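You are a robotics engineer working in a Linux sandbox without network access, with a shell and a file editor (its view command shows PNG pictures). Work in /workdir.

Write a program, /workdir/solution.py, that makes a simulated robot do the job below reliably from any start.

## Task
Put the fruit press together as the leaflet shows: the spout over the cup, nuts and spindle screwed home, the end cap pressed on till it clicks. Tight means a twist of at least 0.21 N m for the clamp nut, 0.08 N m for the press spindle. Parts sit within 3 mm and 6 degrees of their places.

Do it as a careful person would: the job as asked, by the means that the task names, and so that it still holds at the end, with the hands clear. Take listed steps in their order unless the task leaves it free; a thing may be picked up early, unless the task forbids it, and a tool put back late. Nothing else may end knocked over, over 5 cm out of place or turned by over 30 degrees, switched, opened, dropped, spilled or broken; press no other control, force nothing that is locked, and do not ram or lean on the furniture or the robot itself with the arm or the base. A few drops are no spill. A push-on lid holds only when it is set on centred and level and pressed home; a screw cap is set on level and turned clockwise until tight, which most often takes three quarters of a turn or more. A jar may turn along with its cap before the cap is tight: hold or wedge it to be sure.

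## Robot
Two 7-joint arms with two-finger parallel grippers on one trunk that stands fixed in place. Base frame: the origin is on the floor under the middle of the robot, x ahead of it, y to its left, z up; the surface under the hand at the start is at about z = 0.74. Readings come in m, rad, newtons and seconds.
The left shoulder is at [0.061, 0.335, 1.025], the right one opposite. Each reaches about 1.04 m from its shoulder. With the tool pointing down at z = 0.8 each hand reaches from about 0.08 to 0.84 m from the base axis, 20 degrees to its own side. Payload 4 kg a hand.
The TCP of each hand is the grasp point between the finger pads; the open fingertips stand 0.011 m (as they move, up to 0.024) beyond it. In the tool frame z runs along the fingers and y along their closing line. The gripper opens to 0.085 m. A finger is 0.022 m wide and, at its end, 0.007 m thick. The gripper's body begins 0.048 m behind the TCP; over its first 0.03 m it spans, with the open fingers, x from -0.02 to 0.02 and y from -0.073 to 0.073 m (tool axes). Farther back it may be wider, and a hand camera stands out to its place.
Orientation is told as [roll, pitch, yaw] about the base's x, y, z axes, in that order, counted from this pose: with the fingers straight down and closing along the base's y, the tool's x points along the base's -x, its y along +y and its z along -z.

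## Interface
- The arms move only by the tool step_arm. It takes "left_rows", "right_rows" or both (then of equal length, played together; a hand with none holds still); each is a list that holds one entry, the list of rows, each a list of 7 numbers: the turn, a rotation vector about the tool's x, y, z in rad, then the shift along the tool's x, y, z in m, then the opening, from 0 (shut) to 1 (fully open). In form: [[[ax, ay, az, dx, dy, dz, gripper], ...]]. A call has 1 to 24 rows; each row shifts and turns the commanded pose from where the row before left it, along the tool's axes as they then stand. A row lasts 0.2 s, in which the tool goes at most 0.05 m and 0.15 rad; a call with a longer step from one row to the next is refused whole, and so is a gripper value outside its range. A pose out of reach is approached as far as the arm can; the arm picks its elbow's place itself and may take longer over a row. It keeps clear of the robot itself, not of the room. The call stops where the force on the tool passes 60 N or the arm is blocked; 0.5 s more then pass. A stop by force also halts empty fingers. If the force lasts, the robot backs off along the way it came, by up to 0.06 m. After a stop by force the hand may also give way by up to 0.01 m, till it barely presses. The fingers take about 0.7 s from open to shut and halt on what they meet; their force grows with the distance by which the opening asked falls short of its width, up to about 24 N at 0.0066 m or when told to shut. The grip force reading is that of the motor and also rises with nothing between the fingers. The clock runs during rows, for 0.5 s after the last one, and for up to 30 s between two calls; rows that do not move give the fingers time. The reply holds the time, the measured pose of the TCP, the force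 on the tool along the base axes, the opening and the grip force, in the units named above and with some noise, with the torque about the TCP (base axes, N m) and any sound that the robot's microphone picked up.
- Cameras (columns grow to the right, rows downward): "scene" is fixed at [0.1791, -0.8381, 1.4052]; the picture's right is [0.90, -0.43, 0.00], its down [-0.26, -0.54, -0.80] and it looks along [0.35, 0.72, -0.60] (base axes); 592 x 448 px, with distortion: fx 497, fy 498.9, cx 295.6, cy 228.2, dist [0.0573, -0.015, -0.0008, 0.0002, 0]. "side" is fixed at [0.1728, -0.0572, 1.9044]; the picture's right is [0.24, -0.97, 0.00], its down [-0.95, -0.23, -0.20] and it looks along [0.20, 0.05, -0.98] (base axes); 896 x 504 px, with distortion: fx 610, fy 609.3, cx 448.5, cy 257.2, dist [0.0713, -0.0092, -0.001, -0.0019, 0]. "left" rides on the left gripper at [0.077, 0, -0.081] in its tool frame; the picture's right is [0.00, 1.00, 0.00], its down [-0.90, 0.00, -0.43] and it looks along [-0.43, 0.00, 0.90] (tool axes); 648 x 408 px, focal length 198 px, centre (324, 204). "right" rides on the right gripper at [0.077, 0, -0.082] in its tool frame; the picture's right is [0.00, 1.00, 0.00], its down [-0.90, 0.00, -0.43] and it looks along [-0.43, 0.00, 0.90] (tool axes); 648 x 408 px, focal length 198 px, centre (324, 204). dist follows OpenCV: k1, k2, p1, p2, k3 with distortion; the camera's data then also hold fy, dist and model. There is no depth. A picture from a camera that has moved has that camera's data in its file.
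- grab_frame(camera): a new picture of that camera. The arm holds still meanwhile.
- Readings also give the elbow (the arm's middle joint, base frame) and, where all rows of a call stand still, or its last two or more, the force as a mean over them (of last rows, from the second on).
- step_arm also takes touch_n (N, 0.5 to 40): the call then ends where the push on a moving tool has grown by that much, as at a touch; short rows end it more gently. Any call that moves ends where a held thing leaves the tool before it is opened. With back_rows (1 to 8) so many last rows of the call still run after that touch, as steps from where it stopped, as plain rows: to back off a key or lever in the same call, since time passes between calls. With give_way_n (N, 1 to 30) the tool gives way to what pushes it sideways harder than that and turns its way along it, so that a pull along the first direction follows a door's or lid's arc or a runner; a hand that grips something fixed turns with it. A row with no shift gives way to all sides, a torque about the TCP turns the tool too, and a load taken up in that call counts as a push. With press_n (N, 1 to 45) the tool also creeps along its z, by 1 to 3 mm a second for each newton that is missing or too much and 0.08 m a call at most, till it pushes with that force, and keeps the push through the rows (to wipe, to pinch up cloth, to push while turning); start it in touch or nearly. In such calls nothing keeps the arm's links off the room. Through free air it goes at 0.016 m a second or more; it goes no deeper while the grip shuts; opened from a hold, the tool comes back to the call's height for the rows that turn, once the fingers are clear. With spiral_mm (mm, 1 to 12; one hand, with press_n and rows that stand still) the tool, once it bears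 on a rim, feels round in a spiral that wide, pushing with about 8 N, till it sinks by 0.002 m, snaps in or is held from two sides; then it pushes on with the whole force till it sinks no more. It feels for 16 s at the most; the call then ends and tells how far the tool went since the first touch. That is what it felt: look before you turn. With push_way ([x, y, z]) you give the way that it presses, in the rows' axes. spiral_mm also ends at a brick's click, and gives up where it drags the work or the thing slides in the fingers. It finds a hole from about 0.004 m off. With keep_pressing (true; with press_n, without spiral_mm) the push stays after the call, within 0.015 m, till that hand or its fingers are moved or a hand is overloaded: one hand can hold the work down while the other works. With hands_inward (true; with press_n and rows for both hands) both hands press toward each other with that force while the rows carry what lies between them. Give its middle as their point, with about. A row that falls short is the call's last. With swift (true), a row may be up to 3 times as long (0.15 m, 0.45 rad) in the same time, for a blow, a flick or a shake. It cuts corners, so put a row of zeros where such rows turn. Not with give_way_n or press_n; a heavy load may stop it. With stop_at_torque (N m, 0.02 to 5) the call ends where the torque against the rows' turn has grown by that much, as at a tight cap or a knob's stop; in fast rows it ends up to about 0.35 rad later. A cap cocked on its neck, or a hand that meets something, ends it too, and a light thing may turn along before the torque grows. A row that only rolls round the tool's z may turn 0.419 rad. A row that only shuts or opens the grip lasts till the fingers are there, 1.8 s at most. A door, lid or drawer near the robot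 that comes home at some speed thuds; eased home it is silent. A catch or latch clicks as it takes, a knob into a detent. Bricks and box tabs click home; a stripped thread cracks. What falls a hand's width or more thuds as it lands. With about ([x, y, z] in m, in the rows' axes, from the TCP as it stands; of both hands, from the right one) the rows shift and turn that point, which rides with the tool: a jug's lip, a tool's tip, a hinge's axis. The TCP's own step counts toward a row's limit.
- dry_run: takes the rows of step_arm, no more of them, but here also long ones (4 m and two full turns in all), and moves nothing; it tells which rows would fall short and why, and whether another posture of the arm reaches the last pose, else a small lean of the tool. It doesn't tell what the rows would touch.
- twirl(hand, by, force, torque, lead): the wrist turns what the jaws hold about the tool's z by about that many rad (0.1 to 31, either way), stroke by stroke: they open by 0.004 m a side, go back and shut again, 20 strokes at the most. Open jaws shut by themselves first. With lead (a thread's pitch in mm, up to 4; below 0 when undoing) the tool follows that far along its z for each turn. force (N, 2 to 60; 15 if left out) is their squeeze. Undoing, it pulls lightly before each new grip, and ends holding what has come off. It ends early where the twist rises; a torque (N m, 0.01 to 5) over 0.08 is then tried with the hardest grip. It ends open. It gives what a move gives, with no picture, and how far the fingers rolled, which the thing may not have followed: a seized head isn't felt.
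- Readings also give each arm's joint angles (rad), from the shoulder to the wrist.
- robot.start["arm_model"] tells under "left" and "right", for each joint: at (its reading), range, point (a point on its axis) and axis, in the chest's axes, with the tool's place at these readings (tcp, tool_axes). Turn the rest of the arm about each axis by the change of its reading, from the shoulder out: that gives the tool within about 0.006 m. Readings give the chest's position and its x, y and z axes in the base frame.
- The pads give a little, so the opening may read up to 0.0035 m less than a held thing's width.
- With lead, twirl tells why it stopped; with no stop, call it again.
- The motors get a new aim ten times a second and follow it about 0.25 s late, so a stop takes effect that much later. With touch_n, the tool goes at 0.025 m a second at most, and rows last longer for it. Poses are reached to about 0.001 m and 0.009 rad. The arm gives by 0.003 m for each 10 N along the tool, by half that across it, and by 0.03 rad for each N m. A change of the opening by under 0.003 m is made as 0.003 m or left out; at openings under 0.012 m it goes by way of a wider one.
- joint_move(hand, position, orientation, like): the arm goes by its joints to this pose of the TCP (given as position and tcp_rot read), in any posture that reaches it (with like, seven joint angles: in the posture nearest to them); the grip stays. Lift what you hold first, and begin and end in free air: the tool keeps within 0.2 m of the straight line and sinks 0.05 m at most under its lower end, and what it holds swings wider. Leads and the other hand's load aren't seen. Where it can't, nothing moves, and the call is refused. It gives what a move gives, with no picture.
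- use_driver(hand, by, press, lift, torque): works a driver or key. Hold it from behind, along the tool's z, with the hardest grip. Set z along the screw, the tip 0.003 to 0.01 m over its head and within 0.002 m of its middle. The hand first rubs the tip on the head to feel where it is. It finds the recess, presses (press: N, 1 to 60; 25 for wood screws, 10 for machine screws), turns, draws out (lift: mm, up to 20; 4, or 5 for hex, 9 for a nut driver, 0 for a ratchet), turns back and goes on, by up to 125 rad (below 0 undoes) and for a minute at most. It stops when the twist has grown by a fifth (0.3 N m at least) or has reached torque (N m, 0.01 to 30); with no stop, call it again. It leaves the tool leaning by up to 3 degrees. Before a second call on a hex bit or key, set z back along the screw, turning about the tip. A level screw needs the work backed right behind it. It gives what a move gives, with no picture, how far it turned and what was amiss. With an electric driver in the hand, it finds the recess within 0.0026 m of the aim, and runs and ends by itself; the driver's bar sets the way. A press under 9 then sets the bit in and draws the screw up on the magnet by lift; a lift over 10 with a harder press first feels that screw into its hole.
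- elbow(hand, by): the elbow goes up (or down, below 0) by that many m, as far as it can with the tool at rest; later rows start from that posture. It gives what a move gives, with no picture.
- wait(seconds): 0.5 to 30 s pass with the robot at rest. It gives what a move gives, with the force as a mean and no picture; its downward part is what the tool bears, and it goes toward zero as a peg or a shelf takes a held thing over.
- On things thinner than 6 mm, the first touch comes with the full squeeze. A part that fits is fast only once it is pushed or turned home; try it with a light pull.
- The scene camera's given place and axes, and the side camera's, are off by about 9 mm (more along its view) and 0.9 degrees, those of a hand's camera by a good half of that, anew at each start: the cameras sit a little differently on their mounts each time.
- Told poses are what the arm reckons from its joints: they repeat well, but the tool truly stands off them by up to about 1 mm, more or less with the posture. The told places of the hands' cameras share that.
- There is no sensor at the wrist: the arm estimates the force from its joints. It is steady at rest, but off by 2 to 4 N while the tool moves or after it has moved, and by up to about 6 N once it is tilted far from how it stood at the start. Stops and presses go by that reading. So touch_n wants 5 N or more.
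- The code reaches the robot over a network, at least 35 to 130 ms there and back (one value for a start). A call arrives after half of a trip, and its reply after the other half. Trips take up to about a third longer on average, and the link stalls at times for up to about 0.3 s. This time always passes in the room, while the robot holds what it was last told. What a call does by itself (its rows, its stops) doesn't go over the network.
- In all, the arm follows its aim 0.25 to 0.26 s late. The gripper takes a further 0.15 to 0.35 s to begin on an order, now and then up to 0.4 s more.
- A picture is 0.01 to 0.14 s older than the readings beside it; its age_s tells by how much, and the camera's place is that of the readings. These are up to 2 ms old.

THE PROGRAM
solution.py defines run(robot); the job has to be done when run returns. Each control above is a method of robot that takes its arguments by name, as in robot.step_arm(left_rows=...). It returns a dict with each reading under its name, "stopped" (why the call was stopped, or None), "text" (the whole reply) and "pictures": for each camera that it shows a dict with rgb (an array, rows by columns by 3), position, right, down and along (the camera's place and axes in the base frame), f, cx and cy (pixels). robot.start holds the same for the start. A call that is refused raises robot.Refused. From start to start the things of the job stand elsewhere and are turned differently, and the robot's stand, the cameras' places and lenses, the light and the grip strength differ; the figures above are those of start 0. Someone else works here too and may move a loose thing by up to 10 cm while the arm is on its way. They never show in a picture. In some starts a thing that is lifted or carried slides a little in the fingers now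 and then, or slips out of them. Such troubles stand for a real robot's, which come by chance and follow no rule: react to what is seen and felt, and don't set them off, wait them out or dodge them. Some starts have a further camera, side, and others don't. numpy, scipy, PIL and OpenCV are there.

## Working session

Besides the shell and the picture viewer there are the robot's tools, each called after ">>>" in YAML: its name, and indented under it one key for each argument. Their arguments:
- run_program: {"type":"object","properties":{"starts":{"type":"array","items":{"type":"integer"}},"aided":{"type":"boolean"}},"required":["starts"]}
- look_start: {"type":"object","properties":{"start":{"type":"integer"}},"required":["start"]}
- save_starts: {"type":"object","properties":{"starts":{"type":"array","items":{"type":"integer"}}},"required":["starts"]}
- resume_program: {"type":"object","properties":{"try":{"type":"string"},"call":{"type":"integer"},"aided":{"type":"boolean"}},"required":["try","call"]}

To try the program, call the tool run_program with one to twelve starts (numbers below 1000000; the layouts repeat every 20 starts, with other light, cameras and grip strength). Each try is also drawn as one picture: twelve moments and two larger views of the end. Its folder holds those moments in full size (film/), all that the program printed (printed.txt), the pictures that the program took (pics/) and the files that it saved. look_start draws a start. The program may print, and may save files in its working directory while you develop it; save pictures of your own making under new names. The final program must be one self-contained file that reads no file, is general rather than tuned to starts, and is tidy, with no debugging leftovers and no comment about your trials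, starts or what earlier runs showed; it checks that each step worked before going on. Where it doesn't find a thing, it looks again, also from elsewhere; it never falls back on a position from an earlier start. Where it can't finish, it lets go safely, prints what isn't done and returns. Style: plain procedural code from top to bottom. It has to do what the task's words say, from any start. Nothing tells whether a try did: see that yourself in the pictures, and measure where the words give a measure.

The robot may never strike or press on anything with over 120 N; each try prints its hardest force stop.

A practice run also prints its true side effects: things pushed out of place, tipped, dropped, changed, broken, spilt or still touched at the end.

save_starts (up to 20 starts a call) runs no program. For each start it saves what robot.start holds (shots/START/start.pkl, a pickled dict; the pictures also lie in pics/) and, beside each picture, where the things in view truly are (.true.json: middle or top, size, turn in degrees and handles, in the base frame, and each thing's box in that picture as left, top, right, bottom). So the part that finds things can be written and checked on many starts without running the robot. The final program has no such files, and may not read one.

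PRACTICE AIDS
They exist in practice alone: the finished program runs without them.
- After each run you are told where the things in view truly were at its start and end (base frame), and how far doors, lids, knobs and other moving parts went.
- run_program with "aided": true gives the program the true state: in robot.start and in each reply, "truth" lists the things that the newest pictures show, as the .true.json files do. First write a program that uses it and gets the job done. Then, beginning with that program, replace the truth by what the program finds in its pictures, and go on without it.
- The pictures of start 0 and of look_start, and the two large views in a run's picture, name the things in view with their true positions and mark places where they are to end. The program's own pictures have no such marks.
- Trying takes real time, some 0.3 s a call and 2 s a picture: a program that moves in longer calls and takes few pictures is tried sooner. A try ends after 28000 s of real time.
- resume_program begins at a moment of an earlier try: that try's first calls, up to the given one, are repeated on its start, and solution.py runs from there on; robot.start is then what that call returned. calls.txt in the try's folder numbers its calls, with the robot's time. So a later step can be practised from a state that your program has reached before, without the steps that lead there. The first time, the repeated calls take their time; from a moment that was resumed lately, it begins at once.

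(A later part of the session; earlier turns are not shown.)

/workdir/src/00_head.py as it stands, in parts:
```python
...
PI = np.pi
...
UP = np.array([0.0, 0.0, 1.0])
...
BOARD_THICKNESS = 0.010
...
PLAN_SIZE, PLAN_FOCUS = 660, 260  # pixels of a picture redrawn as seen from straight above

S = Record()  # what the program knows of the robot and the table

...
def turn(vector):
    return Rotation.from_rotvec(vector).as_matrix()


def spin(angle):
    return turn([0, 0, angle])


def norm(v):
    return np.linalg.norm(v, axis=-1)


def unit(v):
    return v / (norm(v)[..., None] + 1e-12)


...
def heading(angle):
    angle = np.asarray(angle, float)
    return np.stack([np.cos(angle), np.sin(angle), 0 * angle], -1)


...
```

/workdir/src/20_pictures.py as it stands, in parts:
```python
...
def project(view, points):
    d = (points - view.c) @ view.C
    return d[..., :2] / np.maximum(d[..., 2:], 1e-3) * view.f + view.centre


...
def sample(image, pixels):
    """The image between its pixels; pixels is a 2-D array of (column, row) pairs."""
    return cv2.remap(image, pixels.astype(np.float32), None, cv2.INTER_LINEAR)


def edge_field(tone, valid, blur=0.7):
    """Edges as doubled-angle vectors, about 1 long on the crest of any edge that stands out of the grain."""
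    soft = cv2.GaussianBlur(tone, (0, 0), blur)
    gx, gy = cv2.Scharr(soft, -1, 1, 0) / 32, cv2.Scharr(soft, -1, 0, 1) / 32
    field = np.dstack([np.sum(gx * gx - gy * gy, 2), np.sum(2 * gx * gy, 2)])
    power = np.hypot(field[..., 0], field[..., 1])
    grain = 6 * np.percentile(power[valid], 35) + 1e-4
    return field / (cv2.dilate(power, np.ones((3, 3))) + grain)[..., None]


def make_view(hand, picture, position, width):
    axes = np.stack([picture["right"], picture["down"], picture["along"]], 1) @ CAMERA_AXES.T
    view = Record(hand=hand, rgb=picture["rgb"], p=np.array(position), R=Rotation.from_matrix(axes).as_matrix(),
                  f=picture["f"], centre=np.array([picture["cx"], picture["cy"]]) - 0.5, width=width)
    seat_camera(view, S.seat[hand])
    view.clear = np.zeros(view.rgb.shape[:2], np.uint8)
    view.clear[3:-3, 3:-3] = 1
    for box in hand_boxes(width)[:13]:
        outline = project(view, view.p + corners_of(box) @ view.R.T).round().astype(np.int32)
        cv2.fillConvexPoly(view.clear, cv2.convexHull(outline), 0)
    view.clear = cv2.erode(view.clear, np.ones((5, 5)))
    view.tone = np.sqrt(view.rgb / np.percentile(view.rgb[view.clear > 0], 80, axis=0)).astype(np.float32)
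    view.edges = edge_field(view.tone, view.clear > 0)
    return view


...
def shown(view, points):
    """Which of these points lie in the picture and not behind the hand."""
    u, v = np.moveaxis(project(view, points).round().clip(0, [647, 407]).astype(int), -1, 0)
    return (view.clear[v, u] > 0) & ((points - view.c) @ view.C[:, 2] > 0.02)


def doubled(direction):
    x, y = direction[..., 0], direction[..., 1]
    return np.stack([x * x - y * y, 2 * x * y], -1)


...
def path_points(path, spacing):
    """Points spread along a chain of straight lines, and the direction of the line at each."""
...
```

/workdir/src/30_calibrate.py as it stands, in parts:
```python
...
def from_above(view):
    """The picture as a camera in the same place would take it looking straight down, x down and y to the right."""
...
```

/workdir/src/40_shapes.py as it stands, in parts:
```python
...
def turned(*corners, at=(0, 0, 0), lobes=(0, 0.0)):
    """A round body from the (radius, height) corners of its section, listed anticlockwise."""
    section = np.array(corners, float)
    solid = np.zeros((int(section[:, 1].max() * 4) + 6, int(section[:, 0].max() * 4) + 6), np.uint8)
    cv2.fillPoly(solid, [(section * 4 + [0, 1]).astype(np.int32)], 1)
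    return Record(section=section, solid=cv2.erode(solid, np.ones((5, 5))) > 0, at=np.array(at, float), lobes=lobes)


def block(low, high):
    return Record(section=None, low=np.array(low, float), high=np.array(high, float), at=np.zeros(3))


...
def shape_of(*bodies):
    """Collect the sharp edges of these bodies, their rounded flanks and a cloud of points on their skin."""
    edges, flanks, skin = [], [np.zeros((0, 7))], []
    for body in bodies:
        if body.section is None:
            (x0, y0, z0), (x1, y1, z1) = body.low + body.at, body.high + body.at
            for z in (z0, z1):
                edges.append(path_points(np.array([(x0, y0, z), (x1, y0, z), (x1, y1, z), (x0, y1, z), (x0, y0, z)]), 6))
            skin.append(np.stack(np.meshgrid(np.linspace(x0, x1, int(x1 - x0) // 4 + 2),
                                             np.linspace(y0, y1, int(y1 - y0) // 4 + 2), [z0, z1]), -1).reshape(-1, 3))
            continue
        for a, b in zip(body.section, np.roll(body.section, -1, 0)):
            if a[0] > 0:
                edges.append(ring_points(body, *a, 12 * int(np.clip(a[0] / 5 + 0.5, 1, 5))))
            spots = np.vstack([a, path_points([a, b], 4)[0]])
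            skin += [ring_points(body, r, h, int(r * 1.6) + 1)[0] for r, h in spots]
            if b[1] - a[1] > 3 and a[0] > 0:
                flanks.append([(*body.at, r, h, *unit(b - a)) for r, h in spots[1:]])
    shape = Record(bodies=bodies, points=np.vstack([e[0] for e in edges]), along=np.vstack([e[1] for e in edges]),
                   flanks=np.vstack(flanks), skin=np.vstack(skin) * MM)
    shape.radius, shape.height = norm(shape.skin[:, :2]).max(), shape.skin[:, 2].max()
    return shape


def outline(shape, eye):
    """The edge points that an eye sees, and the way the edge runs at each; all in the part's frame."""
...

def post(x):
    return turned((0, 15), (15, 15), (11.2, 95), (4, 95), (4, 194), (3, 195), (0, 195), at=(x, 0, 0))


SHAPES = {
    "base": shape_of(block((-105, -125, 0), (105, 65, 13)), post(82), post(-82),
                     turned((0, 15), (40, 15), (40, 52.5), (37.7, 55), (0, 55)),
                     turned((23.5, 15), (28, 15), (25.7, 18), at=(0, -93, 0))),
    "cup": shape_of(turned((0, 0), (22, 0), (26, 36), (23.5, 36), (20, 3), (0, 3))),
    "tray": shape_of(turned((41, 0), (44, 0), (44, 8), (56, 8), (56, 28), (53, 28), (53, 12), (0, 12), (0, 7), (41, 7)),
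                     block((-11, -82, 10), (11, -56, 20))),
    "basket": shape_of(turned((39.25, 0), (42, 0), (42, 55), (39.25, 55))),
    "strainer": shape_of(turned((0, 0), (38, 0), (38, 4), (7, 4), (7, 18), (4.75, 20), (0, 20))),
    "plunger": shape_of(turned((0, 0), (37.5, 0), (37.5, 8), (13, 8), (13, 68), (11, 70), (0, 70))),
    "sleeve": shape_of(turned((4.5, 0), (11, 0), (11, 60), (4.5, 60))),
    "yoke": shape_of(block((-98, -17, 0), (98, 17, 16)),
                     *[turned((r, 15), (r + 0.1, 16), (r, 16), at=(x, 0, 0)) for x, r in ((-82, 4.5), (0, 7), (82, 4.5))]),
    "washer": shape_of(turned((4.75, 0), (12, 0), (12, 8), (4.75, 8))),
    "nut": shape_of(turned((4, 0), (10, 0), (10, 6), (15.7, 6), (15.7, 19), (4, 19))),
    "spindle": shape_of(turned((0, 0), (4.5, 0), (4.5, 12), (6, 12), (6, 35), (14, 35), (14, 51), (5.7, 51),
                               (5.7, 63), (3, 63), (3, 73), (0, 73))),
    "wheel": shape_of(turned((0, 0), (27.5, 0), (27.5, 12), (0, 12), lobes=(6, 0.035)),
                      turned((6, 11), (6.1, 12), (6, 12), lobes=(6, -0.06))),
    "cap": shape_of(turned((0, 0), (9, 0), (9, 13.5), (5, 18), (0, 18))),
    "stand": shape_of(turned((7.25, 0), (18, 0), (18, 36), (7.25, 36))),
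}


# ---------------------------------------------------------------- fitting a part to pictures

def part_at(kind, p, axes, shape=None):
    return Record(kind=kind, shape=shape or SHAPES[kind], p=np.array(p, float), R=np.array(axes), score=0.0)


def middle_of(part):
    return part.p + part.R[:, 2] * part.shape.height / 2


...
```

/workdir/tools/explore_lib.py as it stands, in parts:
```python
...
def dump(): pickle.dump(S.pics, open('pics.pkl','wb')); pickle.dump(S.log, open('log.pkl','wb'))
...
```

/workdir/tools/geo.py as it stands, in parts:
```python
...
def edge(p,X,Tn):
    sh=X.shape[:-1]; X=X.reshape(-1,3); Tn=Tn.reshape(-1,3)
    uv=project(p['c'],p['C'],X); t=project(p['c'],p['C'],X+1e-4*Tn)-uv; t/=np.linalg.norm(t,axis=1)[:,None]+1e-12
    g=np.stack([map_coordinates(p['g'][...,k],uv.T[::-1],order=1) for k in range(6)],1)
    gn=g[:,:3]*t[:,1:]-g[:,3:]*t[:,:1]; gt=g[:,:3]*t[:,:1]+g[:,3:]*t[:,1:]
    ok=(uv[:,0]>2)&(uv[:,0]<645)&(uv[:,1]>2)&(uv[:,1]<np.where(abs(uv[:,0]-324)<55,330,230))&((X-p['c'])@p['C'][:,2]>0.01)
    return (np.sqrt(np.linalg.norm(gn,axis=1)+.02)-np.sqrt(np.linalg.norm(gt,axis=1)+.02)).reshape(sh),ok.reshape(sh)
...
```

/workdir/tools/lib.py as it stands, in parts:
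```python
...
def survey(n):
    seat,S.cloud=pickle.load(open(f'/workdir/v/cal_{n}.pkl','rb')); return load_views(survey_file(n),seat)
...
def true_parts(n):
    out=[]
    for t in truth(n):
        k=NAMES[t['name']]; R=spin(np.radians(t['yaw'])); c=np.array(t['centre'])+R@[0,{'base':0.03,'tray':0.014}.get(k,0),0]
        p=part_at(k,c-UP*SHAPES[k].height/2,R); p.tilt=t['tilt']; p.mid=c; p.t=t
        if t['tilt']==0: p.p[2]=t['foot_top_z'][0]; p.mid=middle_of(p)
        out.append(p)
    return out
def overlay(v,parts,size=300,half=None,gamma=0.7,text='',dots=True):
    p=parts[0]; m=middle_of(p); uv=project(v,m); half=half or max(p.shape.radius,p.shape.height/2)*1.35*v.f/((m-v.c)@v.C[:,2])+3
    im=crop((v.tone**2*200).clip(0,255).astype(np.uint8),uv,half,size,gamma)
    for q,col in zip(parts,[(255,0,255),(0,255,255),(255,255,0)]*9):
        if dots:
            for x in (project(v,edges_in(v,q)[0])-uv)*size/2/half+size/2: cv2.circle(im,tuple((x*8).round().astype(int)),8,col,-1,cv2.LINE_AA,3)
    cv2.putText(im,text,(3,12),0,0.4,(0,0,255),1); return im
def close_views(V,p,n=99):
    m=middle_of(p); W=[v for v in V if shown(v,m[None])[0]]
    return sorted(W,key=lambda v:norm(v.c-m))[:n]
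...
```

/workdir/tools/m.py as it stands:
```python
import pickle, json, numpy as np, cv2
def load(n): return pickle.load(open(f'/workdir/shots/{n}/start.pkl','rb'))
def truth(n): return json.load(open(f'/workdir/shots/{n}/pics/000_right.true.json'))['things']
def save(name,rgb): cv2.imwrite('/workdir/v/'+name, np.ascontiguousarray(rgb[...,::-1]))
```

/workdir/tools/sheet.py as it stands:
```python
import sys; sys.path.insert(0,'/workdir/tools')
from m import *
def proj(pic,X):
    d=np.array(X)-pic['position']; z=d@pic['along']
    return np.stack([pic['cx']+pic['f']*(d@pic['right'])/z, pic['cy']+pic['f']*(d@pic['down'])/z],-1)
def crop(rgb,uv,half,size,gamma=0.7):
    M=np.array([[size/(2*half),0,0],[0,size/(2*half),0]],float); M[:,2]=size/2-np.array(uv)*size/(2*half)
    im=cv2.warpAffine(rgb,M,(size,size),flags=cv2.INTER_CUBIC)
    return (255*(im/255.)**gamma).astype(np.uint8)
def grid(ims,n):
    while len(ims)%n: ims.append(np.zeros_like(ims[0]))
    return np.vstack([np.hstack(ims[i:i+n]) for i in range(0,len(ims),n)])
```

```bash
cd /workdir; python3 - <<'EOF'
s=open('src/40_shapes.py').read()
a=s.index('def post(x)'); b=s.index('# ---------------------------------------------------------------- fitting')
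s=s[:a]+'''def post(x):
    return turned((0, 15), (14.8, 15), (11.2, 95), (4, 95), (4, 194), (3, 195), (0, 195), at=(x, 0, 0))


def hole(radius, height, x=0, lobes=(0, 0.0)):
    return turned((radius, height), (radius + 0.01, height), at=(x, 0, 0), lobes=lobes)


def tube(radius, height):
    return turned((6, 0), (radius, 0), (radius, height), (6, height), (4.4, height - 1.6), (4.4, 1.6))


SHAPES = {
    "base": shape_of(block((-104.6, -124.6, 0), (104.6, 64.6, 13)), post(82), post(-82),
                     turned((0, 15), (40, 15), (40, 53), (37.5, 55), (0, 55)),
                     turned((23.5, 15), (28, 15), (25.7, 18), at=(0, -93, 0))),
    "cup": shape_of(turned((0, 0), (22, 0), (26, 36), (23.4, 36), (19.5, 4), (0, 4))),
    "tray": shape_of(turned((41, 0), (46, 0), (46, 8), (56, 8), (56, 28), (53, 28), (53, 12), (0, 12), (0, 7), (41, 7)),
                     block((-11, -84, 8.5), (11, -54, 20.5))),
    "basket": shape_of(turned((39.25, 0), (42, 0), (42, 55), (39.25, 55))),
    "strainer": shape_of(turned((0, 0), (38, 0), (38, 4.3), (7, 4.3), (7, 18), (4.75, 20), (0, 20))),
    "plunger": shape_of(turned((0, 0), (37.5, 0), (37.5, 8), (13, 8), (13, 68.5), (11, 70), (0, 70))),
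    "sleeve": shape_of(tube(11, 60)),
    "yoke": shape_of(block((-98, -17, 0), (98, 17, 15.3)), hole(4.3, 16, -82), hole(7.3, 16), hole(4.3, 16, 82)),
    "washer": shape_of(tube(12, 8)),
    "nut": shape_of(turned((3.9, 0), (9, 0), (9, 6), (15.5, 6), (15.5, 18.6), (3.9, 19))),
    "spindle": shape_of(turned((0, 0), (4.5, 0), (4.5, 12), (6, 12), (6, 35), (14, 35), (14, 51), (5.7, 51),
                               (5.7, 63), (3, 63), (3, 73), (0, 73))),
    "wheel": shape_of(turned((0, 0), (27.7, 0), (27.7, 11.7), (0, 11.7), lobes=(6, -0.025)), hole(6, 12, 0, (6, 0.06))),
    "cap": shape_of(turned((0, 0), (9, 0), (9, 13.4), (5, 18), (0, 18))),
    "stand": shape_of(turned((7.25, 0), (18, 0), (18, 36), (7.25, 36))),
}


'''+s[b:]
s=s.replace('''        for a, b in zip(body.section, np.roll(body.section, -1, 0)):
            if a[0] > 0:''','''        for a, b in zip(body.section, np.roll(body.section, -1, 0)):
            if a[0] > 0 and (len(body.section) > 2 or a[0] < b[0]):''')
s=s.replace('''    return turned((radius, height), (radius + 0.01, height), at=(x, 0, 0), lobes=lobes)''','''    return turned((radius, height), (radius + 0.01, height), at=(x, 0, 0), lobes=lobes)''')
open('src/40_shapes.py','w').write(s)
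EOF
cat > src/50_search.py <<'EOF'


# ---------------------------------------------------------------- searching the table

def edge_stack(views, low, high):
    """For each height over this patch of table, the edges that the pictures agree on."""
    size = np.ceil((np.array(high) - low) / CELL).astype(int)
    layers = np.zeros((LAYERS, *size, 3), np.float32)
    for view in views:
        plan = from_above(view)
        weight = plan.valid / (1 + np.sum(plan.slopes ** 2, 2)) ** 2 / (view.c[2] - S.table) ** 2
        field = np.dstack([edge_field(plan.tone, plan.valid, 0.9), np.ones_like(weight)]) * weight[..., None]
        field = field.astype(np.float32)
        for k, layer in enumerate(layers):
            drop = view.c[2] - S.table - k * LAYER
            if drop > 0.05:
                scale, corner = CELL / drop * PLAN_FOCUS, ((low - view.c[:2]) / drop - plan.slopes[0, 0]) * PLAN_FOCUS
                layer += cv2.warpAffine(field, np.array([[scale, 0, corner[1]], [0, scale, corner[0]]]),
                                        tuple(size[::-1]), flags=cv2.INTER_LINEAR | cv2.WARP_INVERSE_MAP)
    return [np.moveaxis(layer[..., :2] / (layer[..., 2:] + 1), 2, 0).copy() for layer in layers]


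def rests(kind):
    """The ways a thing can lie: on the table or a board, upright, leaning on a board's edge or on its side."""
    shape, floors = SHAPES[kind], (0, BOARD_THICKNESS)
    yaws = {"base": np.arange(0, 2 * PI, 0.05), "yoke": np.arange(0, PI, 0.04)}.get(kind, [0])
    ways = [(spin(yaw), floor) for yaw in yaws for floor in floors[:1 if kind == "base" else 2]]
    if kind not in ("base", "yoke", "stand", "sleeve", "spindle"):
        tilts = np.arcsin((BOARD_THICKNESS / shape.radius / np.array([1.1, 1.8])).clip(0, 0.8))
        ways += [(turn(tilt * heading(a)), 0) for tilt in tilts for a in np.arange(8) * PI / 4]
    if kind in ("sleeve", "spindle"):
        ways += [(turn(PI / 2 * heading(a)), floor) for a in np.arange(0, 2 * PI, PI / 18) for floor in floors]
    return [part_at(kind, [0, 0, S.table + floor - (shape.skin @ axes[2]).min()], axes) for axes, floor in ways]


def guesses(kind, stack, low, count):
    """The places where the edges in the stack look most like this thing."""
    ways, margin = rests(kind), int(SHAPES[kind].radius / CELL + SHAPES[kind].height / CELL) + 2
    rows, columns = stack[0].shape[1:]
    best, which = np.zeros((rows, columns), np.float32), np.zeros((rows, columns), int)
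    for n, way in enumerate(ways):
        points, along = outline(way.shape, way.R[2] * 1.0)
        points, along = points @ way.R.T + way.p - UP * S.table, along @ way.R.T
        cells = np.round(points / [CELL, CELL, LAYER]).astype(int)
        keep = np.flatnonzero((cells[:, 2] < LAYERS) & (norm(along[:, :2]) > 0.5))
        keep = keep[np.linspace(0, len(keep) - 1, min(len(keep), 64)).astype(int)]
        score = np.zeros((rows + 2 * margin, columns + 2 * margin), np.float32)
        for (i, j, k), weights in zip(cells[keep], -doubled(unit(along[keep, 1::-1])) / (len(keep) + 8)):
            patch = score[margin - i:margin - i + rows, margin - j:margin - j + columns]
            for layer, weight in zip(stack[max(k, 0)], weights):
                cv2.scaleAdd(layer, float(weight), patch, patch)
        score = score[margin:-margin, margin:-margin]
        which[score > best] = n
        best = np.maximum(best, score)
    peaks = np.argwhere((best == cv2.dilate(best, np.ones((9, 9)))) & (best > 0))
    found = []
    for i, j in peaks[np.argsort(-best[tuple(peaks.T)])[:count]]:
        found.append(part_at(kind, ways[which[i, j]].p + [*(low + CELL * np.array([i, j])), 0], ways[which[i, j]].R))
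        found[-1].score = best[i, j]
    return found
EOF
sed -i 's/^S = Record()  # what/CELL, LAYER, LAYERS = 1.5 * MM, 2.5 * MM, 34  # the grid on which the table is searched\n\n&/' src/00_head.py
cat > /tmp/s.py <<'EOF'
exec(open('/workdir/tools/lib.py').read())
for n in map(int,sys.argv[1:]):
    V=survey(n); t=time.time(); low=np.array([0.14,-0.68]); st=edge_stack(V,low,[0.82,0.72]); s=f'{n}: {time.time()-t:.0f}s '; T=true_parts(n); G={}
    for k in SHAPES:
        t=time.time(); g=G[k]=guesses(k,st,low,30)
        for p in T:
            if p.kind==k:
                d=[norm(middle_of(q)-p.mid) for q in g]; i=[j for j,x in enumerate(d) if x<0.012]
                s+=f" {k[:3]}{'/%d'%p.tilt if p.tilt else ''}:"+(f"{i[0]}({d[i[0]]*1e3:.0f})" if i else 'MISS')
    print(s,flush=True)
    pickle.dump({k:[(q.p,q.R,q.score) for q in g] for k,g in G.items()},open(f'/tmp/guess{n}.pkl','wb'))
EOF
export OMP_NUM_THREADS=1 OPENBLAS_NUM_THREADS=1; time (python3 /tmp/s.py 0 1 2 3 4 5 6 7 8 9 > /tmp/o1 2>&1 & python3 /tmp/s.py 10 11 12 13 14 15 16 17 18 19 > /tmp/o2 2>&1; wait); cat /tmp/o1 /tmp/o2
```

```text
0: 5s  bas:0(2) cup:0(2) tra/9:0(5) bas:0(1) str/10:0(2) plu:0(2) sle:1(0) sle:0(1) yok:0(1) was/51:1(1) was:0(0) nut:1(3) nut/12:0(2) spi:0(2) whe:0(1) cap:0(2)
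1: 5s  bas:0(1) cup:0(2) tra:0(1) bas:0(1) str:0(0) plu:0(1) sle:1(0) sle:0(1) yok:0(1) was/33:1(5) was:0(1) nut:0(1) nut:1(1) spi:0(1) whe:0(1) cap:0(1)
2: 5s  bas:0(0) cup:0(2) tra:0(0) bas:0(1) str:0(1) plu:0(1) sle:1(0) sle:0(1) yok:0(0) was:1(1) was:0(1) nut:0(1) nut:1(1) spi/90:MISS whe:0(1) cap:0(1)
3: 5s  bas:0(1) cup:0(1) tra/12:0(4) bas:0(3) str:0(1) plu:0(1) sle:0(1) sle:1(1) yok:0(1) was:0(1) was:1(1) nut:1(1) nut:0(1) spi/90:MISS whe/21:0(2) cap:0(1)
4: 5s  bas:0(0) cup:0(0) tra/10:0(5) bas:0(1) str:0(2) plu:0(2) sle:1(0) sle:0(0) yok:0(0) was:1(1) was:0(1) nut:1(1) nut:0(0) spi/90:MISS whe:0(1) cap:0(1)
5: 5s  bas:0(2) cup:0(1) tra/10:0(2) bas:0(2) str:0(2) plu:0(1) sle:0(1) sle:1(0) yok:0(1) was/49:1(1) was:0(1) nut:0(0) nut:1(1) spi/90:MISS whe/18:0(1) cap:0(0)
6: 5s  bas:0(1) cup:0(1) tra/10:0(3) bas:0(1) str:0(1) plu:0(0) sle:4(1) sle:0(1) yok:0(2) was/44:1(2) was:0(1) nut:0(1) nut/45:3(2) spi/90:29(1) whe:0(1) cap:0(1)
7: 5s  bas:0(1) cup:0(0) tra/10:0(1) bas:0(1) str:0(1) plu:0(1) sle:1(1) sle:0(0) yok:0(0) was:0(0) was:1(1) nut:1(1) nut:0(1) spi/90:MISS whe/21:0(2) cap:0(1)
8: 5s  bas:0(2) cup:0(0) tra:0(1) bas/12:0(0) str:0(0) plu:0(0) sle:1(0) sle:0(1) yok:0(0) was:1(1) was:0(1) nut:0(1) nut:1(3) spi:0(1) whe:0(1) cap:0(0)
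9: 5s  bas:0(1) cup:0(1) tra:0(6) bas:0(1) str:0(0) plu:0(1) sle:6(2) sle:0(0) yok:0(1) was:0(1) was:1(0) nut/13:0(2) nut:1(1) spi/90:MISS whe/20:0(1) cap:0(1)
10: 5s  bas:0(1) cup:0(3) tra:0(1) bas:0(1) str:0(0) plu:0(1) sle:21(0) sle:0(1) yok:0(1) was:0(1) was:1(1) nut:0(4) nut:1(1) spi:0(1) whe:0(1) cap:0(1)
11: 5s  bas:0(1) cup:0(1) tra/8:0(5) bas:0(1) str:0(1) plu:0(1) sle:0(1) sle:2(1) yok:0(1) was:1(1) was:0(0) nut:3(1) nut:0(3) spi/90:MISS whe/13:0(1) cap:0(1)
12: 5s  bas:0(0) cup:0(8) tra/8:0(2) bas:0(1) str:0(1) plu:0(0) sle:4(2) sle:0(1) yok:0(1) was:1(1) was:0(1) nut/13:0(3) nut:1(3) spi/90:MISS whe:0(2) cap:0(2)
13: 5s  bas:0(1) cup:0(2) tra/11:0(3) bas:0(1) str:0(2) plu:0(1) sle:1(0) sle:3(1) yok:0(0) was:0(1) was:1(1) nut/31:1(2) nut:0(1) spi/90:MISS whe:0(1) cap:0(1)
14: 5s  bas:0(1) cup:0(1) tra:0(1) bas:0(1) str:0(1) plu:0(1) sle:1(1) sle:0(1) yok:0(1) was:0(1) was:1(1) nut:0(1) nut:1(2) spi/90:MISS whe:0(1) cap:0(2)
15: 5s  bas:0(0) cup:0(1) tra/10:0(4) bas:0(2) str:0(0) plu:0(1) sle/90:20(1) sle:0(1) yok:0(1) was:0(0) was:1(2) nut:1(1) nut:0(1) spi:0(2) whe/21:0(2) cap:0(0)
16: 5s  bas:0(1) cup:0(7) tra/8:0(4) bas:0(2) str:0(1) plu:0(2) sle:1(1) sle:4(1) yok:0(1) was:0(1) was:1(1) nut:1(3) nut:0(3) spi:0(1) whe:0(1) cap:0(1)
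17: 5s  bas:0(2) cup:0(2) tra/9:0(1) bas:0(1) str:0(2) plu:0(2) sle:3(2) sle:0(0) yok:0(2) was:1(1) was:0(1) nut:1(1) nut:0(1) spi/90:0(1) whe:0(0) cap:0(1)
18: 5s  bas:0(2) cup:0(1) tra/10:0(2) bas:0(1) str:0(1) plu:0(1) sle:2(1) sle:0(1) yok:0(1) was:1(1) was:0(1) nut:1(1) nut:0(1) spi/90:MISS whe:0(1) cap:0(1)
19: 5s  bas:0(2) cup:0(0) tra:0(3) bas:0(3) str:0(2) plu:0(3) sle:0(1) sle:5(0) yok:0(0) was:0(1) was:1(1) nut/13:1(1) nut:0(2) spi:0(1) whe:0(1) cap:0(0)
real	2m34.205s
user	4m59.341s
sys	0m3.491s
```

```bash
cd /workdir; cat > /tmp/g.py <<'EOF'
exec(open('/workdir/tools/lib.py').read())
ims=[]
for n in (2,3,4,5,7,9,11,12,13,14,18,15):
    V=survey(n); p=[p for p in true_parts(n) if p.tilt==90][0]
    best=None
    for a in np.arange(0,2*PI,PI/18):
        R=turn(PI/2*heading(a)); q=fit(part_at(p.kind,p.mid-R[:,2]*p.shape.height/2,R),close_views(V,p,8),[.3,.3,0,0,0,1])
        if best is None or q.score>best.score: best=q
    W=sorted(close_views(V,p),key=lambda v:norm((v.c-p.mid)[:2]))
    print(n,p.t['yaw'],p.t['foot_top_z'],np.degrees(np.arctan2(best.R[1,2],best.R[0,2])).round(),round(best.score,2),np.round((middle_of(best)-p.mid)*1e3,1))
    ims+=[overlay(W[0],[best],233,text=str(n),dots=False),overlay(W[1],[best],233)]
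save('a.png',grid(ims,6))
EOF
python3 /tmp/g.py
```

```text
2 -49.0 [0.75, 0.778] 131.0 0.11 [-0.5  0.9  0. ]
3 -121.0 [0.75, 0.778] 5.0 0.17 [0.  0.4 0. ]
4 97.0 [0.75, 0.778] -84.0 0.12 [0. 0. 0.]
5 -4.0 [0.747, 0.78] 85.0 0.16 [ 0.1 -0.1  0. ]
7 15.0 [0.75, 0.778] -142.0 0.17 [-0.6  0.1  0. ]
9 -134.0 [0.747, 0.78] -45.0 0.13 [-0.5  1.2  0. ]
11 179.0 [0.747, 0.78] 89.0 0.12 [-0.3  1.2  0. ]
12 34.0 [0.75, 0.778] -145.0 0.18 [ 0.7 -0.2  0. ]
13 -46.0 [0.75, 0.778] 133.0 0.14 [-0.1 -0.2  0. ]
14 7.0 [0.75, 0.778] -173.0 0.15 [0.6 0.3 0. ]
18 157.0 [0.75, 0.778] -24.0 0.14 [ 0.1 -0.2  0. ]
15 2.0 [0.736, 0.765] -88.0 0.34 [ 0.3 -0.8  0. ]
```

View /workdir/v/a.png

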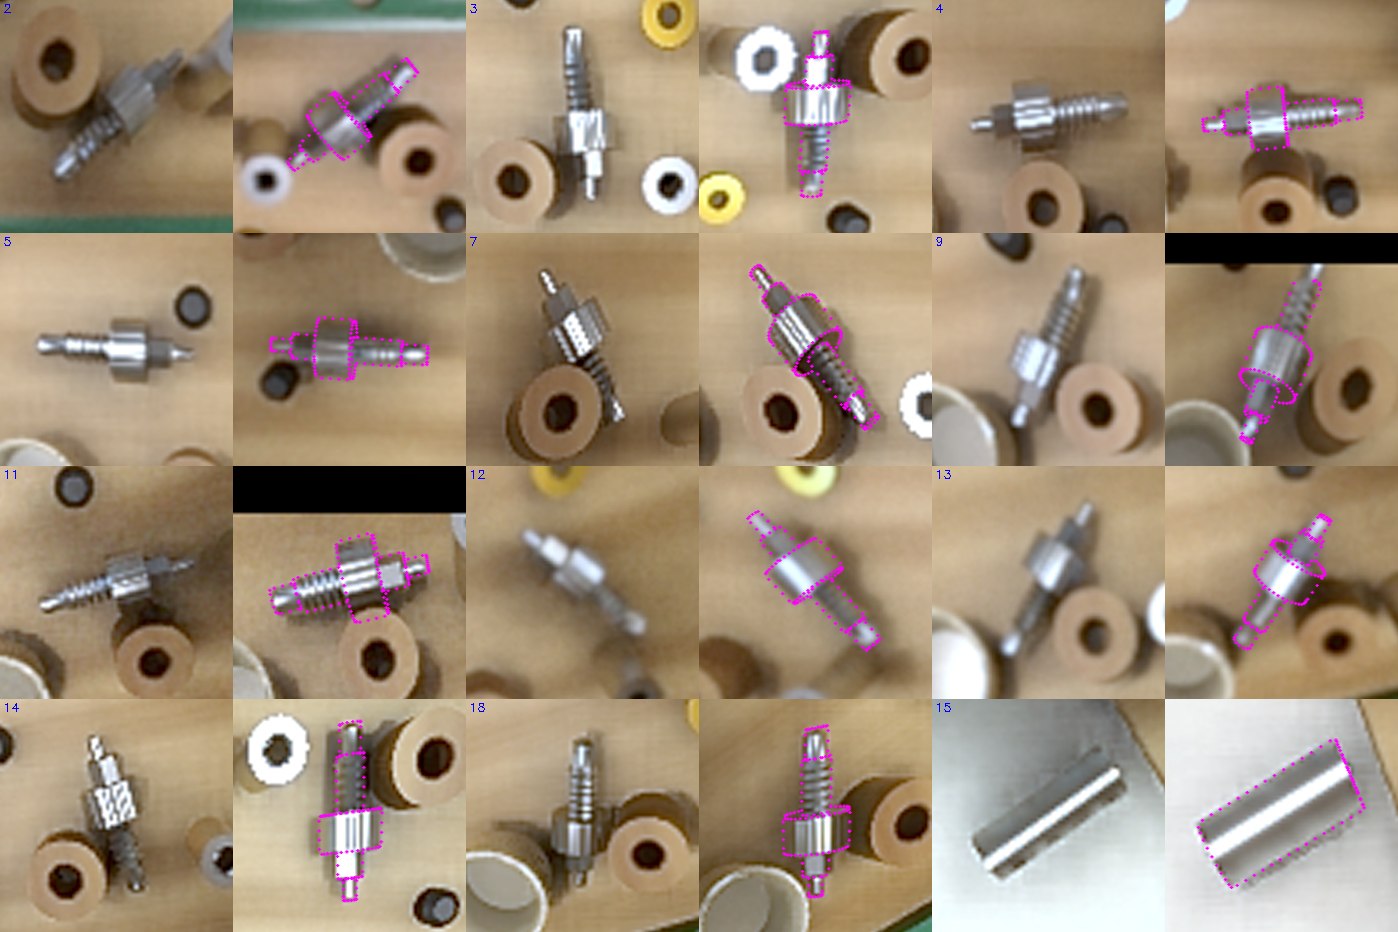

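```bash
cd /workdir; python3 - <<'EOF'
s=open('src/20_pictures.py').read()
a=s.index('def edge_field'); b=s.index('def make_view')
s=s[:a]+'''def edge_field(tone, valid, blur=0.7):
    """Edges of light and of hue as doubled-angle vectors, up to 1 long on the crest of a clear edge."""
    light = tone.mean(2, keepdims=True)
    total = 0
    for image, width in ((tone, blur), ((tone - light) / (light + 0.3), blur * HUE_BLUR)):
        soft = cv2.GaussianBlur(image, (0, 0), width)
        gx, gy = cv2.Scharr(soft, -1, 1, 0) / 32, cv2.Scharr(soft, -1, 0, 1) / 32
        field = np.dstack([np.sum(gx * gx - gy * gy, 2), np.sum(2 * gx * gy, 2)])
        power = np.hypot(field[..., 0], field[..., 1])
        grain = GRAIN * np.percentile(power[valid], 35) + FLOOR
        total = total + field / (cv2.dilate(power, np.ones((3, 3))) + grain)[..., None]
    return total / np.maximum(1.3, np.hypot(total[..., :1], total[..., 1:]))


'''+s[b:]
s='HUE_BLUR,GRAIN,FLOOR=1.3,6,3e-5\n'+s
open('src/20_pictures.py','w').write(s)
s=open('src/40_shapes.py').read()
s=s.replace("12 * int(np.clip(a[0] / 5 + 0.5, 1, 5))","6 * int(np.clip(a[0] / 3 + 0.5, 1, 10))").replace("path_points([a, b], 4)","path_points([a, b], 3)")
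open('src/40_shapes.py','w').write(s)
s=open('src/50_search.py').read()
a=s.index('        keep = np.flatnonzero'); b=s.index('        which[score > best]')
s=s[:a]+'''        usable = (cells[:, 2] < LAYERS) & (norm(along[:, :2]) > 0.5)
        lengthwise = abs(unit(along[:, :2]) @ unit(way.R[:2, 2] + 0.01 * way.R[:2, 0])) > 0.7
        score = 1
        for keep in (np.flatnonzero(usable & lengthwise), np.flatnonzero(usable & ~lengthwise)):
            keep = keep[np.linspace(0, len(keep) - 1, min(len(keep), 32)).astype(int)]
            total = np.zeros((rows + 2 * margin, columns + 2 * margin), np.float32)
            for (i, j, k), weights in zip(cells[keep], -doubled(unit(along[keep, 1::-1])) * [-1, -1] / (len(keep) + 4)):
                patch = total[margin - i:margin - i + rows, margin - j:margin - j + columns]
                for layer, weight in zip(stack[max(k, 0)], weights):
                    cv2.scaleAdd(layer, -float(weight), patch, patch)
            score = score * total[margin:-margin, margin:-margin].clip(0)
'''.replace("-doubled(unit(along[keep, 1::-1])) * [-1, -1]","doubled(unit(along[keep, 1::-1]))")+s[b:]
s=s.replace("found[-1].score = best[i, j]","found[-1].score = np.sqrt(best[i, j])").replace("np.arange(0, 2 * PI, PI / 18)","np.arange(0, PI * (1 + (kind == 'spindle')), 0.12)")
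open('src/50_search.py','w').write(s)
EOF
cat > /tmp/s.py <<'EOF'
exec(open('/workdir/tools/lib.py').read())
for n in map(int,sys.argv[1:]):
    V=survey(n); t=time.time(); low=np.array([0.14,-0.68]); st=edge_stack(V,low,[0.82,0.72]); s=f'{n}: '; T=true_parts(n); G={}
    for k in ('sleeve','spindle','nut','washer','cap'):
        t=time.time(); g=G[k]=guesses(k,st,low,30)
        ok=[norm(middle_of(q)-np.array([p.mid for p in T if p.kind==k])).min()<0.012 for q in g]
        oth=[norm((middle_of(q)-np.array([p.mid for p in T]))[:,:2]).min()<0.03 for q in g]
        for p in T:
            if p.kind==k:
                d=[norm(middle_of(q)-p.mid) for q in g]; i=[j for j,x in enumerate(d) if x<0.012]
                s+=f" {k[:3]}{'/%d'%p.tilt if p.tilt else ''}:"+(f"{i[0]}({g[i[0]].score:.2f})" if i else 'MISS')
        s+=f"[{max([q.score for q,o in zip(g,oth) if not o]+[0]):.2f}]"
    print(s,flush=True)
EOF
export OMP_NUM_THREADS=1 OPENBLAS_NUM_THREADS=1; time (python3 /tmp/s.py 2 3 4 5 6 7 9 10 > /tmp/o1 2>&1 & python3 /tmp/s.py 11 12 13 14 15 17 18 19 > /tmp/o2 2>&1; wait); cat /tmp/o1 /tmp/o2
```

```text
2:  sle:3(0.49) sle:0(0.52)[0.51] spi/90:MISS[0.16] nut:0(0.51) nut:1(0.46)[0.31] was:1(0.58) was:0(0.65)[0.25] cap:0(0.41)[0.27]
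3:  sle:2(0.49) sle:0(0.51)[0.49] spi/90:13(0.13)[0.21] nut:1(0.50) nut:0(0.50)[0.29] was:0(0.56) was:1(0.54)[0.26] cap:0(0.44)[0.26]
4:  sle:0(0.51) sle:1(0.51)[0.49] spi/90:MISS[0.18] nut:1(0.46) nut:0(0.47)[0.30] was:1(0.49) was:0(0.54)[0.28] cap:0(0.36)[0.25]
5:  sle:3(0.48) sle:0(0.50)[0.50] spi/90:MISS[0.29] nut:0(0.50) nut:1(0.45)[0.41] was/49:1(0.35) was:0(0.56)[0.27] cap:0(0.41)[0.28]
6:  sle:3(0.42) sle:2(0.48)[0.51] spi/90:0(0.19)[0.18] nut:0(0.47) nut/45:2(0.33)[0.27] was/44:1(0.36) was:0(0.56)[0.26] cap:0(0.37)[0.27]
7:  sle:1(0.55) sle:0(0.56)[0.48] spi/90:19(0.12)[0.18] nut:1(0.48) nut:0(0.49)[0.30] was:0(0.61) was:1(0.52)[0.25] cap:0(0.45)[0.29]
9:  sle:7(0.39) sle:0(0.49)[0.49] spi/90:MISS[0.16] nut/13:1(0.45) nut:0(0.53)[0.31] was:0(0.59) was:1(0.58)[0.28] cap:0(0.41)[0.26]
10:  sle:17(0.32) sle:2(0.51)[0.52] spi:0(0.33)[0.19] nut:1(0.49) nut:0(0.52)[0.32] was:0(0.63) was:1(0.61)[0.27] cap:0(0.41)[0.30]
11:  sle:1(0.53) sle:3(0.49)[0.55] spi/90:MISS[0.17] nut:1(0.43) nut:0(0.49)[0.29] was:1(0.50) was:0(0.56)[0.25] cap:0(0.45)[0.26]
12:  sle:3(0.41) sle:1(0.46)[0.47] spi/90:MISS[0.17] nut/13:1(0.45) nut:0(0.47)[0.33] was:1(0.55) was:0(0.62)[0.25] cap:0(0.39)[0.25]
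13:  sle:3(0.44) sle:2(0.45)[0.50] spi/90:MISS[0.16] nut/31:1(0.41) nut:0(0.51)[0.33] was:1(0.58) was:0(0.58)[0.28] cap:0(0.39)[0.27]
14:  sle:2(0.47) sle:0(0.57)[0.49] spi/90:21(0.12)[0.29] nut:1(0.45) nut:0(0.46)[0.37] was:0(0.57) was:1(0.55)[0.29] cap:0(0.45)[0.26]
15:  sle/90:MISS sle:0(0.54)[0.49] spi:0(0.29)[0.20] nut:1(0.42) nut:0(0.46)[0.26] was:0(0.60) was:1(0.46)[0.28] cap:0(0.40)[0.28]
17:  sle:2(0.42) sle:0(0.55)[0.49] spi/90:0(0.19)[0.17] nut:0(0.49) nut:1(0.46)[0.29] was:1(0.47) was:0(0.60)[0.28] cap:0(0.46)[0.29]
18:  sle:3(0.42) sle:1(0.50)[0.55] spi/90:10(0.13)[0.18] nut:1(0.47) nut:0(0.51)[0.29] was:1(0.38) was:0(0.56)[0.27] cap:0(0.48)[0.28]
19:  sle:1(0.50) sle:2(0.46)[0.53] spi:0(0.27)[0.27] nut/13:1(0.46) nut:0(0.52)[0.33] was:0(0.56) was:1(0.52)[0.31] cap:0(0.39)[0.28]
real	1m20.841s
user	2m35.544s
sys	0m3.688s
```

```bash
cd /workdir; sed -i 's|weight = plan.valid / (1 + np.sum(plan.slopes \*\* 2, 2)) \*\* 2 / (view.c\[2\] - S.table) \*\* 2|weight = plan.valid / (1 + np.sum(plan.slopes ** 2, 2)) ** STEEP / (view.c[2] - S.table) ** 2|; s|(layer\[..., 2:\] + 1)|(layer[..., 2:] + 0.03)|' src/50_search.py; sed -i '1i STEEP=8' src/50_search.py
cat > /tmp/s.py <<'EOF'
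exec(open('/workdir/tools/lib.py').read())
for n in map(int,sys.argv[1:]):
  V=survey(n); T=true_parts(n); s=f'{n}: '
  for STEEP in (4,8,16):
    low=np.array([0.2,-0.55]); st=edge_stack(V,low,[0.75,0.45]);  G={}; s+=' | '
    for k in {p.kind for p in T if p.tilt==90}|{'sleeve'}:
        g=G[k]=guesses(k,st,low,40); b=T[0]
        g=[q for q in g if not (abs((q.p-b.p)@b.R[:,0])<0.11 and abs((q.p-b.p)@b.R[:,1]+0.03)<0.1)]
        oth=[norm((middle_of(q)-np.array([p.mid for p in T]))[:,:2]).min()<0.03 for q in g]
        for p in T:
            if p.kind==k:
                d=[norm(middle_of(q)-p.mid) for q in g]; i=[j for j,x in enumerate(d) if x<0.012]
                s+=f" {k[:3]}{'/%d'%p.tilt if p.tilt else ''}:"+(f"{i[0]}({g[i[0]].score:.2f})" if i else 'MISS')
        s+=f"[{max([q.score for q,o in zip(g,oth) if not o]+[0]):.2f}]"
  print(s,flush=True)
EOF
export OMP_NUM_THREADS=1 OPENBLAS_NUM_THREADS=1; time (python3 /tmp/s.py 2 3 4 5 9 > /tmp/o1 2>&1 & python3 /tmp/s.py 11 12 13 14 15  > /tmp/o2 2>&1; wait); cat /tmp/o1 /tmp/o2
```

```text
2:  |  spi/90:MISS[0.18] sle:1(0.50) sle:0(0.53)[0.44] |  spi/90:MISS[0.25] sle:2(0.49) sle:0(0.53)[0.52] |  spi/90:MISS[0.38] sle:7(0.46) sle:1(0.53)[0.60]
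3:  |  spi/90:11(0.14)[0.19] sle:0(0.55) sle:1(0.55)[0.42] |  spi/90:16(0.16)[0.21] sle:0(0.59) sle:1(0.58)[0.46] |  spi/90:14(0.19)[0.27] sle:0(0.61) sle:1(0.61)[0.49]
4:  |  spi/90:MISS[0.20] sle:0(0.55) sle:1(0.53)[0.44] |  spi/90:MISS[0.24] sle:0(0.57) sle:1(0.55)[0.53] |  spi/90:MISS[0.27] sle:1(0.57) sle:2(0.56)[0.58]
5:  |  spi/90:MISS[0.25] sle:1(0.50) sle:0(0.54)[0.43] |  spi/90:MISS[0.27] sle:1(0.55) sle:0(0.56)[0.48] |  spi/90:MISS[0.34] sle:0(0.61) sle:1(0.55)[0.53]
9:  |  spi/90:MISS[0.18] sle:4(0.44) sle:0(0.50)[0.47] |  spi/90:MISS[0.21] sle:3(0.48) sle:1(0.53)[0.52] |  spi/90:MISS[0.26] sle:3(0.52) sle:0(0.56)[0.53]
11:  |  sle:0(0.57) sle:1(0.52)[0.43] spi/90:MISS[0.18] |  sle:0(0.58) sle:1(0.52)[0.43] spi/90:MISS[0.20] |  sle:0(0.58) sle:1(0.51)[0.47] spi/90:MISS[0.25]
12:  |  sle:1(0.46) sle:0(0.47)[0.43] spi/90:MISS[0.18] |  sle:0(0.53) sle:2(0.47)[0.46] spi/90:MISS[0.21] |  sle:0(0.59) sle:4(0.47)[0.48] spi/90:MISS[0.26]
13:  |  sle:0(0.48) sle:1(0.48)[0.45] spi/90:MISS[0.17] |  sle:2(0.49) sle:1(0.49)[0.50] spi/90:MISS[0.19] |  sle:4(0.49) sle:3(0.51)[0.53] spi/90:MISS[0.30]
14:  |  sle:1(0.52) sle:0(0.60)[0.42] spi/90:18(0.15)[0.27] |  sle:1(0.52) sle:0(0.62)[0.47] spi/90:14(0.18)[0.30] |  sle:3(0.51) sle:0(0.62)[0.53] spi/90:14(0.21)[0.33]
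15:  |  sle/90:MISS sle:0(0.57)[0.43] |  sle/90:MISS sle:0(0.61)[0.50] |  sle/90:MISS sle:0(0.64)[0.54]
real	1m31.047s
user	2m56.428s
sys	0m2.815s
```

```bash
cd /workdir; cat > /tmp/g.py <<'EOF'
exec(open('/workdir/tools/lib.py').read())
ims=[]; STEEP=4
for n,a in ((4,-84),(12,-145),(15,-88)):
    V=survey(n); p=[p for p in true_parts(n) if p.tilt==90][0]
    R=turn(PI/2*heading(np.radians(a)+PI/2)); q=part_at(p.kind,p.mid-R[:,2]*p.shape.height/2,R)
    low=p.mid[:2]-0.06; st=edge_stack(V,low,low+0.12); 
    pts,al=outline(q.shape,q.R[2]); pts=q.p+pts@q.R.T-[*low,0.74]
    k0=int(round((p.mid[2]-0.74)/LAYER))
    for k in (k0,k0+2,k0+4):
        f=st[k]; h=np.dstack([(np.arctan2(f[1],f[0])/PI*90+90),np.full(f[0].shape,255),(np.hypot(*f)*400).clip(0,255)]).astype(np.uint8)
        im=cv2.resize(cv2.cvtColor(h,cv2.COLOR_HSV2RGB),None,fx=4,fy=4,interpolation=0)
        for x in pts[abs(pts[:,2]/LAYER-k)<=1]: cv2.circle(im,(int(x[1]/CELL*4+2),int(x[0]/CELL*4+2)),1,(255,255,255),-1)
        ims.append(im[:320,:320])
    v=sorted(close_views(V,p),key=lambda v:norm((v.c-p.mid)[:2]))[0]; f=np.moveaxis(v.edges,2,0)
    h=np.dstack([(np.arctan2(f[1],f[0])/PI*90+90),np.full(f[0].shape,255),(np.hypot(*f)*255).clip(0,255)]).astype(np.uint8)
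    ims.append(crop(cv2.cvtColor(h,cv2.COLOR_HSV2RGB),project(v,p.mid),40,320,1))
save('a.png',grid(ims,4))
EOF
python3 /tmp/g.py
```

```text
(no output)
```

View /workdir/v/a.png

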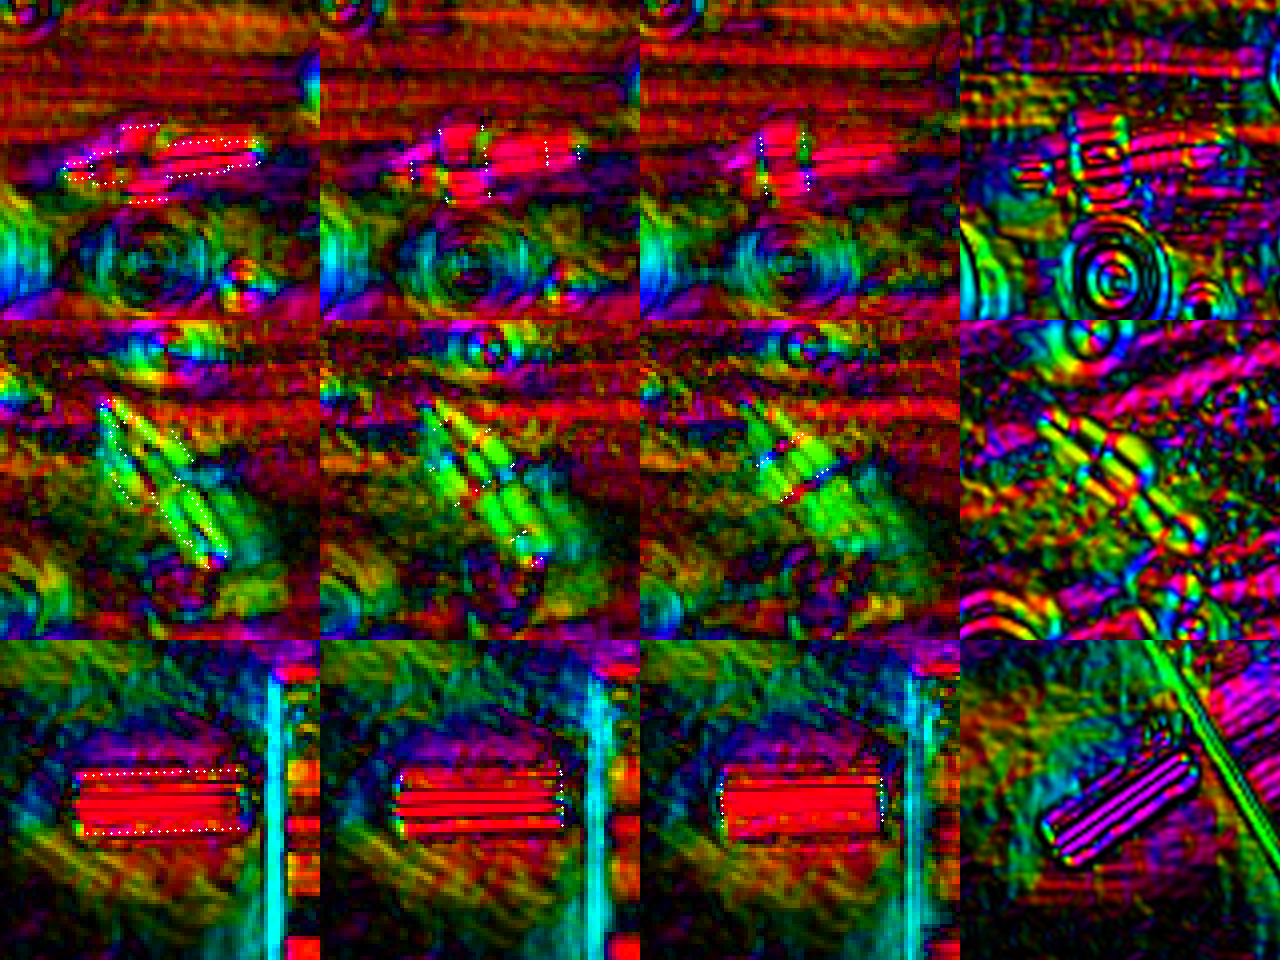

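```bash
cd /workdir; cat > /tmp/g.py <<'EOF'
exec(open('/workdir/tools/lib.py').read())
ims=[]
def mosaic(V,low,high,z,steep=4):
    X=np.dstack([*np.mgrid[low[0]:high[0]:0.001,low[1]:high[1]:0.001]]); X=np.dstack([X,np.full(X.shape[:2],z)]); s=0;n=0
    for v in V:
        d=X-v.c; w=shown(v,X)*(-d[...,2]/norm(d))**(2*steep)/d[...,2]**2; s=s+w[...,None]*sample(v.tone,project(v,X)); n=n+w
    return s/(n[...,None]+1e-9)
for n in (2,5,7,12,14,15):
    V=survey(n); p=[p for p in true_parts(n) if p.tilt==90][0]
    m=mosaic(V,p.mid[:2]-0.115,p.mid[:2]+0.115,0.76)[:230,:230]
    ims.append((m**2*200).clip(0,255).astype(np.uint8))
    h=(m[...,0]-m[...,2])/m.mean(2); ims.append(np.dstack([(h*350+80).clip(0,255).astype(np.uint8)]*3))
a=grid(ims,6)
V=survey(7); m=mosaic(V,[0.14,-0.68],[0.82,0.70],0.75)[:680,:1380]
save('a.png',np.vstack([a,(m**2*200).clip(0,255).astype(np.uint8)]))
EOF
python3 /tmp/g.py
```

```text
(no output)
```

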